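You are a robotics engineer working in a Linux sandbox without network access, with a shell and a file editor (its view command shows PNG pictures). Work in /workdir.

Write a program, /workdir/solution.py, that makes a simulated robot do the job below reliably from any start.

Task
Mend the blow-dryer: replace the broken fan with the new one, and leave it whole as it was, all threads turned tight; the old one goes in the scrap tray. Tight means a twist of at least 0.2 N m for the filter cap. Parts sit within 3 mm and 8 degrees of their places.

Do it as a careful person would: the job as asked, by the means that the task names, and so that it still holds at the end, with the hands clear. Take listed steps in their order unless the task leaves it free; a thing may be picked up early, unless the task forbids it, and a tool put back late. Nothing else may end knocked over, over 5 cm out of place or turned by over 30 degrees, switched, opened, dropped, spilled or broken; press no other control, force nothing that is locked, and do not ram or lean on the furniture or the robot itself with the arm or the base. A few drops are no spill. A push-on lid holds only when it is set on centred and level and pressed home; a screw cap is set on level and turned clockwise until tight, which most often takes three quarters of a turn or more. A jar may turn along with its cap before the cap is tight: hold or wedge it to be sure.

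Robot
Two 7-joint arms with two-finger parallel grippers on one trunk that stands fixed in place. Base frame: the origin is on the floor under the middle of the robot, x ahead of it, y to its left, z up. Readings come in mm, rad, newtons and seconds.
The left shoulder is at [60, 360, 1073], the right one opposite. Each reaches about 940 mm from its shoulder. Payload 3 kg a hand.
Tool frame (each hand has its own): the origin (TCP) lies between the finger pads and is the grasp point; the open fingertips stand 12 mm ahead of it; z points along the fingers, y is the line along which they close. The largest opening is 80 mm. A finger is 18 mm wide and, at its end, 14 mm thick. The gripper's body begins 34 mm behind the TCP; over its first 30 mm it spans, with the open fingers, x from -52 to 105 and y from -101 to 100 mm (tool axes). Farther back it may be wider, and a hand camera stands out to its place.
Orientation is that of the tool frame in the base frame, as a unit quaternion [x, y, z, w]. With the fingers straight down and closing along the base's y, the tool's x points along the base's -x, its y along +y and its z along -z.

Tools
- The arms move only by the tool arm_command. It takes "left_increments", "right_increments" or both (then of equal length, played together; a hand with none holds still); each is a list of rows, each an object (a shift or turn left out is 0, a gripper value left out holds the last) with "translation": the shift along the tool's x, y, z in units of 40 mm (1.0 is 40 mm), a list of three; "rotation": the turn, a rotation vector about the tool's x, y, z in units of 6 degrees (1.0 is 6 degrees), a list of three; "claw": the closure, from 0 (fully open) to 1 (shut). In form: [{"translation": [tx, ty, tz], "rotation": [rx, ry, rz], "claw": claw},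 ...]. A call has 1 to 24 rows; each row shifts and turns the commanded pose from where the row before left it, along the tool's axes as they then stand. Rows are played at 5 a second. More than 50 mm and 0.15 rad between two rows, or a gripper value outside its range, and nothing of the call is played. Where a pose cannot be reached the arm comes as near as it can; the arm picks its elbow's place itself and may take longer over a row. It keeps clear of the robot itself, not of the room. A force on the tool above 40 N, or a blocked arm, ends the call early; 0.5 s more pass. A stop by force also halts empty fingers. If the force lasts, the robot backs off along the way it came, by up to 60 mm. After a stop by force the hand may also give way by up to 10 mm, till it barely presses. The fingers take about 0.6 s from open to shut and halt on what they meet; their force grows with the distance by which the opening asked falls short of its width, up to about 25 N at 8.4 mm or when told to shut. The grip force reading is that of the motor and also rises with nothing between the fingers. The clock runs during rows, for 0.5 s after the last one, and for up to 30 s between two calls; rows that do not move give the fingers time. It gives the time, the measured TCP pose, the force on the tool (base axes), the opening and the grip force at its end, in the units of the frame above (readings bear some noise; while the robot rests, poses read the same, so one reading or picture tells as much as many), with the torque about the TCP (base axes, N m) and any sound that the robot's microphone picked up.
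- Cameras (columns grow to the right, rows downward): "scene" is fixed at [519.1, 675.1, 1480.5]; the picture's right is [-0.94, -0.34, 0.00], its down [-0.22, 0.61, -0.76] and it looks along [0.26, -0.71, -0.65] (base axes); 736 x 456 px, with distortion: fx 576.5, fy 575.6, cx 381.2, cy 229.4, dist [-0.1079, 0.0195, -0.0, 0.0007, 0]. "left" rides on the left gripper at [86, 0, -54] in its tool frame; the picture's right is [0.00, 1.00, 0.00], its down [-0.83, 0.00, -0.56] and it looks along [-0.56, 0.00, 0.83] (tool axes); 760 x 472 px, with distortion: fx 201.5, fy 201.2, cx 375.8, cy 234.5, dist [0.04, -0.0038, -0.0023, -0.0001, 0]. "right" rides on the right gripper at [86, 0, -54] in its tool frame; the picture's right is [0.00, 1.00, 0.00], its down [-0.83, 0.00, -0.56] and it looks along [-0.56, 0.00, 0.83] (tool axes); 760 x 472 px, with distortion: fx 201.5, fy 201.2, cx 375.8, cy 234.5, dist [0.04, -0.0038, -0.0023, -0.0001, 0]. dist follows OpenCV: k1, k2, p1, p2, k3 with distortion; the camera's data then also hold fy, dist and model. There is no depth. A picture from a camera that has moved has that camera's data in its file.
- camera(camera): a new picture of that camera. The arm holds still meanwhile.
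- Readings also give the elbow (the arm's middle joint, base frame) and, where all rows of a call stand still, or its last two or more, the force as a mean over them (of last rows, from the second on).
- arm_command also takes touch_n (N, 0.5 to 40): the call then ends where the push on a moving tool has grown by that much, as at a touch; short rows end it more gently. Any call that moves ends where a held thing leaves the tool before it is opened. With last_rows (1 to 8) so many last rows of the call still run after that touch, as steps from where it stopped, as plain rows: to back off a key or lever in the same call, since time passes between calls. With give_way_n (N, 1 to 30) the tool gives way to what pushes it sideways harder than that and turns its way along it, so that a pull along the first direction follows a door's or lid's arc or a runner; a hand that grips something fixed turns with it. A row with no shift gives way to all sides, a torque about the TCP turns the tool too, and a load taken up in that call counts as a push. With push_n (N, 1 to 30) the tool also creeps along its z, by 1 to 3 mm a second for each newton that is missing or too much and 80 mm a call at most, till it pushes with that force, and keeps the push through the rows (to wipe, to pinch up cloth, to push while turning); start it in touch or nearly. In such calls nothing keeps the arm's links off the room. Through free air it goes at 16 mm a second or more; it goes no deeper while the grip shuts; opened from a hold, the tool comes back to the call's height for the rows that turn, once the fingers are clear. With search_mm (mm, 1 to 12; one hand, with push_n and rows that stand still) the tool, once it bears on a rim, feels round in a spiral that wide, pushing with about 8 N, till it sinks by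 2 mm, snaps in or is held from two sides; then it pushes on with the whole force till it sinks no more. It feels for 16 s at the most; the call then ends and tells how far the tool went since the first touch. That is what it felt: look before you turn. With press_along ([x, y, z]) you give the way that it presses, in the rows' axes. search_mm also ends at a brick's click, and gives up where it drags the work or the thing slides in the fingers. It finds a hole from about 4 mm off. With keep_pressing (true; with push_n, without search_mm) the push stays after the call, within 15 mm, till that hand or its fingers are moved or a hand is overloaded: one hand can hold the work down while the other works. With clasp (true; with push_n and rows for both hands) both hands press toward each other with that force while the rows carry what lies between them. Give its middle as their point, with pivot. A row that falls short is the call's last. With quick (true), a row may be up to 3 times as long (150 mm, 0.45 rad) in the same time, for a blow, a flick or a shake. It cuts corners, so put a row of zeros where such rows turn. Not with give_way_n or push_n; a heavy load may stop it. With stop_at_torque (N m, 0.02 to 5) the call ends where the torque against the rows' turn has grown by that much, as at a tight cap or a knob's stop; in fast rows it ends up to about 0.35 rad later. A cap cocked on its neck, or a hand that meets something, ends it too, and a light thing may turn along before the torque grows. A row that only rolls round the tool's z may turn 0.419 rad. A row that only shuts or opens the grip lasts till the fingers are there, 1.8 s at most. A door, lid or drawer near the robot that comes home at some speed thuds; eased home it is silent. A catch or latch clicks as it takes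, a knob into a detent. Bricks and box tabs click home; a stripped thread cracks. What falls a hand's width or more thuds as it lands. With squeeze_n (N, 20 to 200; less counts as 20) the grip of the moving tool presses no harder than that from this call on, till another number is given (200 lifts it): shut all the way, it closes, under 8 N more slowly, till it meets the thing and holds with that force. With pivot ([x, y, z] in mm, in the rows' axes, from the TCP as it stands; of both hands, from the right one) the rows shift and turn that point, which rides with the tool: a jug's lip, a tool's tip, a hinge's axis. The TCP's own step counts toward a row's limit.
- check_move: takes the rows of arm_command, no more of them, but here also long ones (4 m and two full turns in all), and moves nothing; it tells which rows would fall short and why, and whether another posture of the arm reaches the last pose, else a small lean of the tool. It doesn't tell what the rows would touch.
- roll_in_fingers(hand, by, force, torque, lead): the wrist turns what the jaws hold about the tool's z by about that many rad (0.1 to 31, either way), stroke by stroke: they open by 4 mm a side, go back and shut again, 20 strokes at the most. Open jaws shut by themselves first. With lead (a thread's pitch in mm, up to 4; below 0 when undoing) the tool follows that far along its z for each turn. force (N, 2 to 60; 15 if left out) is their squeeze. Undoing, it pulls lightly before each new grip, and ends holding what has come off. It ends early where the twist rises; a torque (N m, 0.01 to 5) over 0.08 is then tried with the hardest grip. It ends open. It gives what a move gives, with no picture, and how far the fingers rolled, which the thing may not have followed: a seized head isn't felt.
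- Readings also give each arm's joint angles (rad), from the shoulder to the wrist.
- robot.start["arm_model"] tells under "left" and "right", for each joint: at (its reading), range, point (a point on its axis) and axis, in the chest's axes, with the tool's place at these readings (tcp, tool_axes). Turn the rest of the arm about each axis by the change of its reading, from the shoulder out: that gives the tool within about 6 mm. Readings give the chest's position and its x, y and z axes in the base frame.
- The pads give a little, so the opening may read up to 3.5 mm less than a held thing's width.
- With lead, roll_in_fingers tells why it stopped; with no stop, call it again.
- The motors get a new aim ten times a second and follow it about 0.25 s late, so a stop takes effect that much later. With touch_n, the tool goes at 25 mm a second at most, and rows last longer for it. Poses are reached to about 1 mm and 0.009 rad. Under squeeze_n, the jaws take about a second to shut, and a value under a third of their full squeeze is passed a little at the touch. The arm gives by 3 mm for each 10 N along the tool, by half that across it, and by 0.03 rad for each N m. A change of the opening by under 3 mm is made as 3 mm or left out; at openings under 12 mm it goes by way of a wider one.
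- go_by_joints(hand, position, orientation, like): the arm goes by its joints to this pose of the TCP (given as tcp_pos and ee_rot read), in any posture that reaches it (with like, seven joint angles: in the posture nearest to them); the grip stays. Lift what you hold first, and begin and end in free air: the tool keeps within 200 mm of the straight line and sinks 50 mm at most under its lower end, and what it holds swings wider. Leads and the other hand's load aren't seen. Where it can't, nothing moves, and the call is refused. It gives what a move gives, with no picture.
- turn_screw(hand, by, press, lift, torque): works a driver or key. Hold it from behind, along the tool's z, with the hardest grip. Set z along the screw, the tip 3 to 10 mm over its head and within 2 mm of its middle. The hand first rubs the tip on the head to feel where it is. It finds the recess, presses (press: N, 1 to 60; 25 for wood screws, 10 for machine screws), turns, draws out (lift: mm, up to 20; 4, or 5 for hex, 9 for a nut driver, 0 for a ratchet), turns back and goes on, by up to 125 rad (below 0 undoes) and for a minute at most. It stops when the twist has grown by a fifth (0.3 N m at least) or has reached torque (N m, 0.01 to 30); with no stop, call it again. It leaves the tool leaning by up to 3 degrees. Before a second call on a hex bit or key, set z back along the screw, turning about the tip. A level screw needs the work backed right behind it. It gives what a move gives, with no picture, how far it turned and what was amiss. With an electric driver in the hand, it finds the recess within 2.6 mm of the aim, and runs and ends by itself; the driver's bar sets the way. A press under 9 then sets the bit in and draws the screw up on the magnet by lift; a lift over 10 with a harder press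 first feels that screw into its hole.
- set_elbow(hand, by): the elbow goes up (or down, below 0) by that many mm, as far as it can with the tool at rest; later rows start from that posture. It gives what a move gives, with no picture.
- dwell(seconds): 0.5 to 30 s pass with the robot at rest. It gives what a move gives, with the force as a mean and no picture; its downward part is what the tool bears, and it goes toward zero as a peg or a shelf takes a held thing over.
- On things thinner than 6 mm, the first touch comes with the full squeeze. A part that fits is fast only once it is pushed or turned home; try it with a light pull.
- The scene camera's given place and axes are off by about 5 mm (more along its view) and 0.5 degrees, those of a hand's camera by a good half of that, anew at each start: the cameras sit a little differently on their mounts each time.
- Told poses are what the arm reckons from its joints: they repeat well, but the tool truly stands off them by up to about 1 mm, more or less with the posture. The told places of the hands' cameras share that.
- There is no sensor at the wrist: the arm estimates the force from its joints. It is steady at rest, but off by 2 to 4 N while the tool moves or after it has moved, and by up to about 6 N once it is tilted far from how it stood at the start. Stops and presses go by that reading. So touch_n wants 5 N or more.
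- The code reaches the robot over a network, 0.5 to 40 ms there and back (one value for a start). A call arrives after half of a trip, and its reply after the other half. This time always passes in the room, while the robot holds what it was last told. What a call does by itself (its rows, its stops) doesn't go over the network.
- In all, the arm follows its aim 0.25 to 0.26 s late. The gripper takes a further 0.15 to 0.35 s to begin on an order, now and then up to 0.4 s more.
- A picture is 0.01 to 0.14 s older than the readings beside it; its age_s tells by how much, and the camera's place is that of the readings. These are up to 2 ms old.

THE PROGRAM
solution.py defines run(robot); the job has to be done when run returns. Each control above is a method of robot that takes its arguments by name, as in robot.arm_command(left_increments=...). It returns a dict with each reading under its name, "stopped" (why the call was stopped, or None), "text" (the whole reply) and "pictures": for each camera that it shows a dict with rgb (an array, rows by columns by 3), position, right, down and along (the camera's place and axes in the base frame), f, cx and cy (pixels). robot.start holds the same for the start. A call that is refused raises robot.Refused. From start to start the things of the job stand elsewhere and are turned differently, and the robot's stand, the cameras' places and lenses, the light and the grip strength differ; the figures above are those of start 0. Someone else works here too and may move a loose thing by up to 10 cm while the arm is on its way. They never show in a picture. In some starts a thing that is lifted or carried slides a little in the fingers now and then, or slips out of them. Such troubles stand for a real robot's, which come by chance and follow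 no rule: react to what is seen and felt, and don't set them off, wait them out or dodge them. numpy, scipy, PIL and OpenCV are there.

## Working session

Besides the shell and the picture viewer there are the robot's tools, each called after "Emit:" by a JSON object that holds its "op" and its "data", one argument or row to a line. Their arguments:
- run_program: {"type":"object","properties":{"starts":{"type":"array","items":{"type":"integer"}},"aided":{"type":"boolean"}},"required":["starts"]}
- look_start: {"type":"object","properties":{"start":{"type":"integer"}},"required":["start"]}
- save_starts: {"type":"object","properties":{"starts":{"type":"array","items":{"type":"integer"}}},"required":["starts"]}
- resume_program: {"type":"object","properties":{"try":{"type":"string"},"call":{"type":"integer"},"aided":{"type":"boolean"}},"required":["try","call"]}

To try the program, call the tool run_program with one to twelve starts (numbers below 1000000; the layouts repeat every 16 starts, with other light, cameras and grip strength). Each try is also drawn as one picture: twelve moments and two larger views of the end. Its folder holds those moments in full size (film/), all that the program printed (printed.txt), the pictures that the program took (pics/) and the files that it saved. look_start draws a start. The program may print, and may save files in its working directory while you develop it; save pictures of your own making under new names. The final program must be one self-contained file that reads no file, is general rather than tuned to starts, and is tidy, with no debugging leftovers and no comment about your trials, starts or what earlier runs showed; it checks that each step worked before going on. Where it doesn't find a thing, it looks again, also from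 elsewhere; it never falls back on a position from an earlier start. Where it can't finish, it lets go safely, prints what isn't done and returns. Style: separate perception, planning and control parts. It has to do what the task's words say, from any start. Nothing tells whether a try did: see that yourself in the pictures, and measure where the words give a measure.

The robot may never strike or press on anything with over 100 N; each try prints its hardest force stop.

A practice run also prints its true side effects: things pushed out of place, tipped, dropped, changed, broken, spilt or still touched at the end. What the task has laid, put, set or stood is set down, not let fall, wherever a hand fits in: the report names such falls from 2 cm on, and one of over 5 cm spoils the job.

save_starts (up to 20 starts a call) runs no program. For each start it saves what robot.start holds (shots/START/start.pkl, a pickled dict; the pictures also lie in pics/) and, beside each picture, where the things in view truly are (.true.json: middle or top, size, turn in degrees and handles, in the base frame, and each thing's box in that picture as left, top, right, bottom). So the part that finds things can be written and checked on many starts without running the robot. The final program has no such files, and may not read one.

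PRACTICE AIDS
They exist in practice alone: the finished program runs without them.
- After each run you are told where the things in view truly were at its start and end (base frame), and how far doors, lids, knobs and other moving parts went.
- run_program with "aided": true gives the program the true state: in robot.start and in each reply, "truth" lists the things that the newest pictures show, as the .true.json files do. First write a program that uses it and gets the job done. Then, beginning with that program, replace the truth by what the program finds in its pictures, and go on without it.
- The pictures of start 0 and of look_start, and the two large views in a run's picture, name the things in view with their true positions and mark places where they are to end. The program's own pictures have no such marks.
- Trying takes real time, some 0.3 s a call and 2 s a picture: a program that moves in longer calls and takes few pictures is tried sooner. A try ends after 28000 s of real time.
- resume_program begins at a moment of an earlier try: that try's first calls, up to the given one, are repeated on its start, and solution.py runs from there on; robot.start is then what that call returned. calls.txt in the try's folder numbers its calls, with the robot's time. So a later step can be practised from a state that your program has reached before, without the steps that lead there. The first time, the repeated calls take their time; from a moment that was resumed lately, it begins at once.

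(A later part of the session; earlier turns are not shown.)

```bash
cd /workdir; ls; ls runs | tail -20; cat runs/036_start15/log.txt | head -150
```

```text
dev
pics
runs
shots
solution.py
src
src_ctx3
src_ctx4
src_ctx6
start0
034_start38
034_start39
034_start40
034_start41
034_start42
034_start43
034_start44
034_start45
034_start46
034_start47
034_start48
035_start11
035_start45
035_start46
036_start10
036_start11
036_start13
036_start15
036_start3
036_start6
6 find_dryer  [728.2 111.2 737.6]  q 0.42 0.4s
26 find_seated filter cap [727.6 112.3 857.2] err [-0.4  0.3 -0.8] tilt 0 q 0.36 0.3s
26 find_handle  65.0  q 0.36 0.1s
26 find_tray  (array([758.5, -19.7, 739.2]), 1.0)  q 0.31 0.4s
26 find_standing new fan [573.7 156.1 739.2] err [-0.3 -0.9 -0.8] tilt 0 q 0.39 1.5s
32 find_seated filter cap [727.8 112.2 857.4] err [-0.2  0.2 -0.6] tilt 0 q 0.36 0.3s
37    | setaside-takeoff-liftoff-filter ['fingers rolled: -14.312', 'strokes: 6', 'stopped: it has come off its thread and is still held'] left [727.6 112.9 906.1] F[-1.  -0.5 -3.2]
39 first_reachable left a bare spot -> Pose(point=array([657.6, 222.3, 776.2]), yaw=0, lean=0.0)
39 carry filter cap 230 0.0s
42    | setaside-unload-setdown-filter ['stopped in row 10 (left hand): touch, as far along as the tool got'] left [658.  221.8 776.2] F[-1.9  0.1 -1.4]
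45 find_standing filter cap [658.  221.5 739.2] err [ 0.   0.5 -0.8] tilt 0 q 0.51 0.1s
51 find_seated lint basket [728.4 112.8 863.8] err [-0.6  0.8 -0.2] tilt 0 q 0.32 0.5s
57 first_reachable left a bare spot -> Pose(point=array([627.6,  52.3, 767.7]), yaw=0, lean=0.0)
57 carry lint basket 230 0.0s
60    | setaside-unload-setdown-lint ['stopped in row 10 (left hand): touch, as far along as the tool got'] left [627.4  51.6 768.5] F[-2.1 -0.2 -0.9]
63 find_standing lint basket [627.4  52.4 739.2] err [-0.6  0.4 -0.8] tilt 0 q 0.36 0.1s
64 plan_grasp filter cap -> ('left', Pose(point=array([658. , 221.5, 776.2]), yaw=0, lean=0))
66 find_standing filter cap [657.9 221.7 739.2] err [-0.1  0.7 -0.8] tilt 0 q 0.48 0.1s
69 find_standing filter cap [657.8 221.6 739.2] err [-0.2  0.6 -0.8] tilt 0 q 0.50 0.1s
79    |  ['heard: thud'] left [632.5 189.5 955.1] F[-2.   0.3 -2.9]
79 THROW filter cap
80 TROUBLE thrown
96 find_tray  (array([759. , -19.6, 739.2]), 1.0)  q 0.32 0.4s
96 find_cup filter cap Lie(middle=array([709.5, 295.2, 765.2]), tilt=180, yaw=180) TRUE {'name': 'filter cap', 'centre': [710.0, 296.0, 766.0], 'size': [59.0, 59.0, 52.0], 'yaw': -100.0, 'tilt': 180, 'foot_top_z': [740.0, 792.0]} q 0.40 5.0s
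108 find_cup filter cap Lie(middle=array([708.6, 295.9, 765.2]), tilt=180, yaw=180) TRUE {'name': 'filter cap', 'centre': [710.0, 296.0, 766.0], 'size': [59.0, 59.0, 52.0], 'yaw': -100.0, 'tilt': 180, 'foot_top_z': [740.0, 792.0]} q 0.42 1.5s
109 plan_grasp filter cap -> ('left', Pose(point=array([708.6, 295.2, 773.2]), yaw=np.int64(-90), lean=-5))
116 first_reachable left a bare spot -> Pose(point=array([657.9, 221.7, 773.2]), yaw=-60, lean=-5)
116 carry filter cap 94 0.0s
119    | search-standup-setdown-filter ['stopped in row 11 (left hand): touch, as far along as the tool got'] left [658.1 221.5 773.1] F[-0.9  1.6 -0.1]
133 find_cup filter cap Lie(middle=array([657.9, 222.3, 765.2]), tilt=180, yaw=180) TRUE {'name': 'filter cap', 'centre': [658.0, 222.0, 766.0], 'size': [59.0, 59.0, 52.0], 'yaw': -70.0, 'tilt': 180, 'foot_top_z': [740.0, 792.0]} q 0.43 1.5s
134 plan_grasp filter cap -> ('left', Pose(point=array([654.6, 223.2, 772.5]), yaw=np.int64(-15), lean=25))
142 first_reachable left a bare spot -> Pose(point=array([612.3, 230.3, 781.5]), yaw=-160, lean=-45)
142 carry filter cap 82 0.0s
145    | search-standup-setdown-filter ['stopped in row 11 (left hand): touch, as far along as the tool got'] left [612.6 230.2 779.5] F[-1.2  1.7  0.3]
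160 find_cup filter cap Lie(middle=array([608.7, 228.3, 768.7]), tilt=90, yaw=20) TRUE {'name': 'filter cap', 'centre': [609.0, 227.0, 769.0], 'size': [59.0, 59.0, 52.0], 'yaw': 110.0, 'tilt': 90, 'foot_top_z': [728.0, 810.0]} q 0.51 1.6s
161 plan_grasp filter cap -> ('left', Pose(point=array([611.9, 229.5, 776. ]), yaw=np.int64(-160), lean=25))
168 first_reachable left a bare spot -> Pose(point=array([652.3, 220.3, 779.4]), yaw=-160, lean=-45)
168 carry filter cap 80 0.0s
171    | search-standup-setdown-filter ['stopped in row 10 (left hand): touch, as far along as the tool got'] left [653.2 220.5 779. ] F[-0.3 -0.2 -0.2]
186 find_cup filter cap Lie(middle=array([650.7, 219.8, 765.2]), tilt=0, yaw=0) TRUE {'name': 'filter cap', 'centre': [651.0, 219.0, 766.0], 'size': [59.0, 59.0, 52.0], 'yaw': 76.0, 'tilt': 0, 'foot_top_z': [740.0, 792.0]} q 0.48 1.7s
187 plan_grasp lint basket -> ('left', Pose(point=array([627.4,  52.4, 767.7]), yaw=0, lean=0))
189 find_standing lint basket [628.2  52.5 739.2] err [ 0.2  0.5 -0.8] tilt 0 q 0.37 0.1s
192 find_standing lint basket [627.4  52.9 739.2] err [-0.6  0.9 -0.8] tilt 0 q 0.34 0.1s
202    |  ['heard: thud'] left [633.7 160.8 954.5] F[-1.9  0.5 -2.8]
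202 THROW lint basket
203 TROUBLE thrown
219 find_tray  (array([759.5, -19.6, 739.2]), 1.0)  q 0.30 0.4s
219 find_cup lint basket Lie(middle=array([670.8, 143.4, 762.2]), tilt=90, yaw=160) TRUE {'name': 'lint basket', 'centre': [671.0, 144.0, 763.0], 'size': [46.0, 46.0, 38.0], 'yaw': -110.0, 'tilt': 90, 'foot_top_z': [732.0, 794.0]} q 0.21 4.7s
231 find_cup lint basket Lie(middle=array([670.8, 145.7, 762.2]), tilt=90, yaw=160) TRUE {'name': 'lint basket', 'centre': [671.0, 144.0, 763.0], 'size': [46.0, 46.0, 38.0], 'yaw': -110.0, 'tilt': 90, 'foot_top_z': [732.0, 794.0]} q 0.24 0.9s
232 plan_grasp lint basket -> ('left', Pose(point=array([670.2, 145.9, 770.2]), yaw=np.int64(-200), lean=-5))
236    | recover-search-standup-lint ['stops so far: 1, the hardest at 55 N', 'stopped in row 1 (left hand): the force on the tool passed its limit at 55 N (the readings are from after the stop); the commanded'] left [677.3 141.8 819.5] F[-2.4 -0.6  2.4]
236 TROUBLE the left arm did not get through: stopped in row 1 (left hand): the force on the tool passed its limit at 55 N (the readings are from after the stop); the commanded pose is now the measured one
237    | recover-lint ['stops so far: 1, the hardest at 55 N'] left [680.6 140.8 969.6] F[-1.7  1.3 -2.6]
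238    | recover-lint ['stops so far: 1, the hardest at 55 N'] right [ 480.1 -380.1 1050.7] F[-1.7  0.9  0.1]
239    | tour-use-rest-lint ['stops so far: 1, the hardest at 55 N'] left [ 502.3  354.6 1040.5] F[-0.7 -0.4 -3.1]
240    | tour-use-rest-lint ['stops so far: 1, the hardest at 55 N'] left [ 480.   381.4 1049. ] F[-0.4  1.3 -1.7]
241    | recover-search-tour-lint ['stops so far: 1, the hardest at 55 N'] right [618.  52. 988.] F[0.7 0.1 0.6]
243    | recover-search-tour-lint ['stops so far: 1, the hardest at 55 N'] right [617.7 -77.8 989.5] F[-0.4  0.2 -0.1]
245    | recover-search-tour-lint ['stops so far: 1, the hardest at 55 N'] right [712.7 -72.9 988.7] F[-1.1 -1.1  1.1]
247    | tour-use-rest-lint ['stops so far: 1, the hardest at 55 N'] right [ 478.6 -380.2 1048.3] F[-0.7  0.1 -1.1]
248    | recover-search-tour-lint ['stops so far: 1, the hardest at 55 N'] left [618.1 172.6 988.6] F[-1.3  0.3 -1.6]
250    | recover-search-tour-lint ['stops so far: 1, the hardest at 55 N'] left [616.6 303.  989.5] F[-0.9  0.1 -2.1]
252    | recover-search-tour-lint ['stops so far: 1, the hardest at 55 N'] left [712.6 296.5 989.4] F[-1.6  1.1 -1.9]
253 find_tray  (array([758.8, -19.8, 739.2]), 1.0)  q 0.31 0.4s
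253 find_cup lint basket Lie(middle=array([671.4, 143.5, 762.2]), tilt=90, yaw=160) TRUE {'name': 'lint basket', 'centre': [671.0, 144.0, 763.0], 'size': [46.0, 46.0, 38.0], 'yaw': -110.0, 'tilt': 90, 'foot_top_z': [732.0, 794.0]} q 0.26 3.5s
254    | search-standup-lookround-lint ['stops so far: 1, the hardest at 55 N'] left [658.6 122.4 925.6] F[-2.9  1.3 -0.7]
255    | search-standup-lookround-lint ['stops so far: 1, the hardest at 55 N'] left [659.2 122.2 925.4] F[-2.4  1.1 -1.2]
257    | search-standup-lookround-lint ['stops so far: 1, the hardest at 55 N'] left [646.9 143.6 879.1] F[-2.  -0.3 -1.4]
258    | search-standup-lookround-lint ['stops so far: 1, the hardest at 55 N'] left [646.7 143.4 879.1] F[-2.  -0.4 -1.8]
260    | search-standup-lookround-lint ['stops so far: 1, the hardest at 55 N'] left [664.9 167.5 879.2] F[-2.  -0.6 -2.2]
261    | search-standup-lookround-lint ['stops so far: 1, the hardest at 55 N'] left [664.7 167.4 879.1] F[-1.8 -0.1 -2.6]
263    | search-standup-lookround-lint ['stops so far: 1, the hardest at 55 N'] left [693.2 155.6 924.1] F[-1.5 -0.7 -0.4]
264    | search-standup-lookround-lint ['stops so far: 1, the hardest at 55 N'] left [693.2 155.7 924. ] F[-1.4 -0.7 -0.6]
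265 find_cup lint basket Lie(middle=array([670.9, 145.2, 762.2]), tilt=90, yaw=160) TRUE {'name': 'lint basket', 'centre': [671.0, 144.0, 763.0], 'size': [46.0, 46.0, 38.0], 'yaw': -110.0, 'tilt': 90, 'foot_top_z': [732.0, 794.0]} q 0.25 0.9s
266 plan_grasp lint basket -> ('left', Pose(point=array([670.2, 145.5, 770.2]), yaw=np.int64(-200), lean=-5))
267    | recover-search-standup-lint ['stops so far: 1, the hardest at 55 N'] left [669.9 145.8 969.4] F[-1.6  0.7 -2.8]
268    | recover-search-standup-lint ['stops so far: 1, the hardest at 55 N'] left [669.9 145.8 969.4] F[-1.2  0.7 -3. ]
269    | recover-search-standup-lint ['stops so far: 1, the hardest at 55 N'] left [676.1 142.6 820.4] F[-2.  -1.5 26.8]
270    | recover-search-standup-lint ['stops so far: 2, the hardest at 55 N', 'stopped in row 1 (left hand): the force on the tool passed its limit at 46 N (the readings are from after the stop); the commanded'] left [677.5 142.3 819.5] F[-2.1  0.2  0.9]
270 TROUBLE the left arm did not get through: stopped in row 1 (left hand): the force on the tool passed its limit at 46 N (the readings are from after the stop); the commanded pose is now the measured one
271    | recover-lint ['stops so far: 2, the hardest at 55 N'] left [679.5 141.7 970.3] F[-1.3  1.1 -1.8]
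272    | recover-lint ['stops so far: 2, the hardest at 55 N'] right [ 478.9 -379.7 1048.9] F[-0.5 -1.2 -0.4]
273    | tour-use-rest-lint ['stops so far: 2, the hardest at 55 N'] left [ 501.5  353.2 1042.1] F[-1.5  0.2 -0.5]
274    | tour-use-rest-lint ['stops so far: 2, the hardest at 55 N'] left [ 479.9  379.  1050.9] F[-2.2 -0.4 -2.6]
275    | recover-search-tour-lint ['stops so far: 2, the hardest at 55 N'] right [618.6  52.3 990.1] F[-0.9 -0.2  0.7]
277    | recover-search-tour-lint ['stops so far: 2, the hardest at 55 N'] right [618.  -78.  989.5] F[-0.6 -0.8 -0.1]
279    | recover-search-tour-lint ['stops so far: 2, the hardest at 55 N'] right [712.7 -72.1 987.8] F[0.1 0.2 0.9]
281    | tour-use-rest-lint ['stops so far: 2, the hardest at 55 N'] right [ 480.1 -380.6 1050.2] F[0.3 0.2 0. ]
282    | recover-search-tour-lint ['stops so far: 2, the hardest at 55 N'] left [617.3 174.1 989.4] F[-1.   0.5 -2.4]
284    | recover-search-tour-lint ['stops so far: 2, the hardest at 55 N'] left [618.1 300.7 990.3] F[-2.2  1.2 -1.6]
286    | recover-search-tour-lint ['stops so far: 2, the hardest at 55 N'] left [712.1 297.3 988.6] F[-2.4  0.5 -2.8]
287 find_tray  (array([758.3, -20. , 739.2]), -1.0)  q 0.31 0.4s
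287 find_cup lint basket Lie(middle=array([671.6, 144.1, 762.2]), tilt=90, yaw=160) TRUE {'name': 'lint basket', 'centre': [671.0, 144.0, 763.0], 'size': [46.0, 46.0, 38.0], 'yaw': -110.0, 'tilt': 90, 'foot_top_z': [732.0, 794.0]} q 0.23 3.4s
288    | search-standup-lookround-lint ['stops so far: 2, the hardest at 55 N'] left [660.3 123.5 924. ] F[-2.5 -1.3 -1.8]
289    | search-standup-lookround-lint ['stops so far: 2, the hardest at 55 N'] left [660.3 123.3 924.1] F[-2.4 -1.3 -1.7]
291    | search-standup-lookround-lint ['stops so far: 2, the hardest at 55 N'] left [646.6 143.8 879.9] F[-2.2  0.6 -0.5]
292    | search-standup-lookround-lint ['stops so far: 2, the hardest at 55 N'] left [646.9 144.  879. ] F[-2.7  0.6 -1.3]
294    | search-standup-lookround-lint ['stops so far: 2, the hardest at 55 N'] left [664.8 167.5 878.7] F[-2.5  0.2 -1.7]
295    | search-standup-lookround-lint ['stops so far: 2, the hardest at 55 N'] left [664.8 167.7 878.8] F[-2.5  0.1 -1.3]
297    | search-standup-lookround-lint ['stops so far: 2, the hardest at 55 N'] left [693.3 156.8 925.5] F[-0.4  0.7 -0.1]
298    | search-standup-lookround-lint ['stops so far: 2, the hardest at 55 N'] left [693. 156. 925.] F[-0.7  0.6 -0.9]
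299 find_cup lint basket Lie(middle=array([671. , 144.3, 762.2]), tilt=90, yaw=160) TRUE {'name': 'lint basket', 'centre': [671.0, 144.0, 763.0], 'size': [46.0, 46.0, 38.0], 'yaw': -110.0, 'tilt': 90, 'foot_top_z': [732.0, 794.0]} q 0.25 0.8s
300 plan_grasp lint basket -> ('left', Pose(point=array([670.3, 144.6, 770.2]), yaw=np.int64(-200), lean=-5))
301    | recover-search-standup-lint ['stops so far: 2, the hardest at 55 N'] left [670.  144.6 969. ] F[-0.6  0.9 -1. ]
302    | recover-search-standup-lint ['stops so far: 2, the hardest at 55 N'] left [670.2 144.6 968.9] F[-0.5  1.1 -1.4]
303    | recover-search-standup-lint ['stops so far: 2, the hardest at 55 N'] left [675.6 141.8 814.7] F[ 1.4 -3.1 18.4]
304    | recover-search-standup-lint ['stops so far: 2, the hardest at 55 N'] left [674.8 142.3 815.3] F[ 6.2 -4.9 36.2]
305    | recover-search-standup-lint ['stops so far: 3, the hardest at 55 N', 'stopped in row 1 (left hand): the force on the tool passed its limit at 50 N (the readings are from after the stop); the commanded'] left [676.5 141.8 814.7] F[ 0.1  1.  -0.1]
305 TROUBLE the left arm did not get through: stopped in row 1 (left hand): the force on the tool passed its limit at 50 N (the readings are from after the stop); the commanded pose is now the measured one
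306    | recover-lint ['stops so far: 3, the hardest at 55 N'] left [677.9 141.2 969.1] F[-1.2 -0.1  0. ]
307    | recover-lint ['stops so far: 3, the hardest at 55 N'] right [ 480.5 -380.3 1050.3] F[-0.9  1.2  2.2]
308    | tour-use-rest-lint ['stops so far: 3, the hardest at 55 N'] left [ 502.   353.7 1041.4] F[-0.2 -0.2 -1.4]
309    | tour-use-rest-lint ['stops so far: 3, the hardest at 55 N'] left [ 479.9  379.5 1050.9] F[-0.4  1.6 -1. ]
310    | recover-search-tour-lint ['stops so far: 3, the hardest at 55 N'] right [617.6  51.2 987.9] F[-1.4  0.3  0.3]
312    | recover-search-tour-lint ['stops so far: 3, the hardest at 55 N'] right [616.9 -77.6 989.3] F[-0.3 -0.6  1.2]
314    | recover-search-tour-lint ['stops so far: 3, the hardest at 55 N'] right [713.3 -72.9 988.9] F[-2.4 -0.6 -0.5]
316    | tour-use-rest-lint ['stops so far: 3, the hardest at 55 N'] right [ 478.9 -379.6 1051.3] F[-0.5  1.  -0.2]
317    | recover-search-tour-lint ['stops so far: 3, the hardest at 55 N'] left [617.8 172.3 988.5] F[-1.6 -0.4  0.4]
319    | recover-search-tour-lint ['stops so far: 3, the hardest at 55 N'] left [618.  303.  990.3] F[-1.1  0.8 -2.7]
321    | recover-search-tour-lint ['stops so far: 3, the hardest at 55 N'] left [712.3 296.6 988.4] F[-1.7  0.6 -1.8]
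322 find_tray  (array([758.5, -19.9, 739.2]), 1.0)  q 0.31 0.4s
322 find_cup lint basket Lie(middle=array([671. , 143.8, 762.2]), tilt=90, yaw=160) TRUE {'name': 'lint basket', 'centre': [671.0, 144.0, 763.0], 'size': [46.0, 46.0, 38.0], 'yaw': -110.0, 'tilt': 90, 'foot_top_z': [732.0, 794.0]} q 0.25 3.3s
323    | search-standup-lookround-lint ['stops so far: 3, the hardest at 55 N'] left [659.3 122.4 924.3] F[-1.9 -0.8 -1.6]
324    | search-standup-lookround-lint ['stops so far: 3, the hardest at 55 N'] left [658.4 122.6 924.6] F[-1.5 -0.4 -1.7]
326    | search-standup-lookround-lint ['stops so far: 3, the hardest at 55 N'] left [646.4 143.7 879.1] F[-3.2 -0.2 -1.8]
327    | search-standup-lookround-lint ['stops so far: 3, the hardest at 55 N'] left [646.2 143.8 879.1] F[-2.7  0.  -1.7]
329    | search-standup-lookround-lint ['stops so far: 3, the hardest at 55 N'] left [664.2 167.3 879.8] F[-1.8  1.5 -2.1]
330    | search-standup-lookround-lint ['stops so far: 3, the hardest at 55 N'] left [664.2 167.8 879.4] F[-2.   1.5 -2.6]
332    | search-standup-lookround-lint ['stops so far: 3, the hardest at 55 N'] left [693.1 155.8 923.7] F[-0.2 -0.6 -0.4]
333    | search-standup-lookround-lint ['stops so far: 3, the hardest at 55 N'] left [693.2 156.1 923.8] F[ 0.3 -0.4 -0.7]
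334 find_cup lint basket Lie(middle=array([670.9, 144.8, 762.2]), tilt=90, yaw=160) TRUE {'name': 'lint basket', 'centre': [671.0, 144.0, 763.0], 'size': [46.0, 46.0, 38.0], 'yaw': -110.0, 'tilt': 90, 'foot_top_z': [732.0, 794.0]} q 0.25 0.8s
335 plan_grasp lint basket -> ('left', Pose(point=array([670.2, 145. , 770.2]), yaw=np.int64(-200), lean=-5))
336    | recover-search-standup-lint ['stops so far: 3, the hardest at 55 N'] left [670.3 145.  969.1] F[-1.   0.2 -0.7]
337    | recover-search-standup-lint ['stops so far: 3, the hardest at 55 N'] left [670.3 145.  969. ] F[-0.9  0.3 -0.7]
338    | recover-search-standup-lint ['stops so far: 3, the hardest at 55 N'] left [674.6 142.3 815.4] F[ 3.6 -2.4 20.5]
339    | recover-search-standup-lint ['stops so far: 4, the hardest at 55 N', 'stopped in row 1 (left hand): the force on the tool passed its limit at 43 N (the readings are from after the stop); the commanded'] left [676.8 141.4 814.5] F[-2.   0.8  2.6]
339 TROUBLE the left arm did not get through: stopped in row 1 (left hand): the force on the tool passed its limit at 43 N (the readings are from after the stop); the commanded pose is now the measured one
340    | recover-lint ['stops so far: 4, the hardest at 55 N'] left [678.7 140.  969.9] F[-1.2  0.1 -1.4]
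341    | recover-lint ['stops so far: 4, the hardest at 55 N'] right [ 479.6 -379.6 1051.2] F[-1.9 -1.1 -0.2]
342    | tour-use-rest-lint ['stops so far: 4, the hardest at 55 N'] left [ 502.7  354.  1041. ] F[ 0.2  0.7 -1.2]
343    | tour-use-rest-lint ['stops so far: 4, the hardest at 55 N'] left [ 480.6  381.  1049.8] F[-0.9  0.7 -2. ]
344    | recover-search-tour-lint ['stops so far: 4, the hardest at 55 N'] right [617.   53.2 991.2] F[-1.4 -0.4 -0.1]
346    | recover-search-tour-lint ['stops so far: 4, the hardest at 55 N'] right [617.3 -78.9 988.9] F[-1.2  1.1  0.7]
348    | recover-search-tour-lint ['stops so far: 4, the hardest at 55 N'] right [713.  -71.8 988.7] F[-1.9 -0.8  0.9]
350    | tour-use-rest-lint ['stops so far: 4, the hardest at 55 N'] right [ 479.8 -380.2 1051.1] F[-0.6 -0.5  0.3]
351    | recover-search-tour-lint ['stops so far: 4, the hardest at 55 N'] left [617.4 172.9 989.5] F[-1.4  0.6 -0.8]
353    | recover-search-tour-lint ['stops so far: 4, the hardest at 55 N'] left [618.2 301.5 987.8] F[-1.1  1.2 -1.4]
355    | recover-search-tour-lint ['stops so far: 4, the hardest at 55 N'] left [712.9 297.4 988.8] F[ 0.1  0.5 -3. ]
356 find_tray  (array([759.2, -20. , 739.2]), 1.0)  q 0.31 0.4s
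356 find_cup lint basket Lie(middle=array([671.2, 143.5, 762.2]), tilt=90, yaw=160) TRUE {'name': 'lint basket', 'centre': [671.0, 144.0, 763.0], 'size': [46.0, 46.0, 38.0], 'yaw': -110.0, 'tilt': 90, 'foot_top_z': [732.0, 794.0]} q 0.25 3.4s
```

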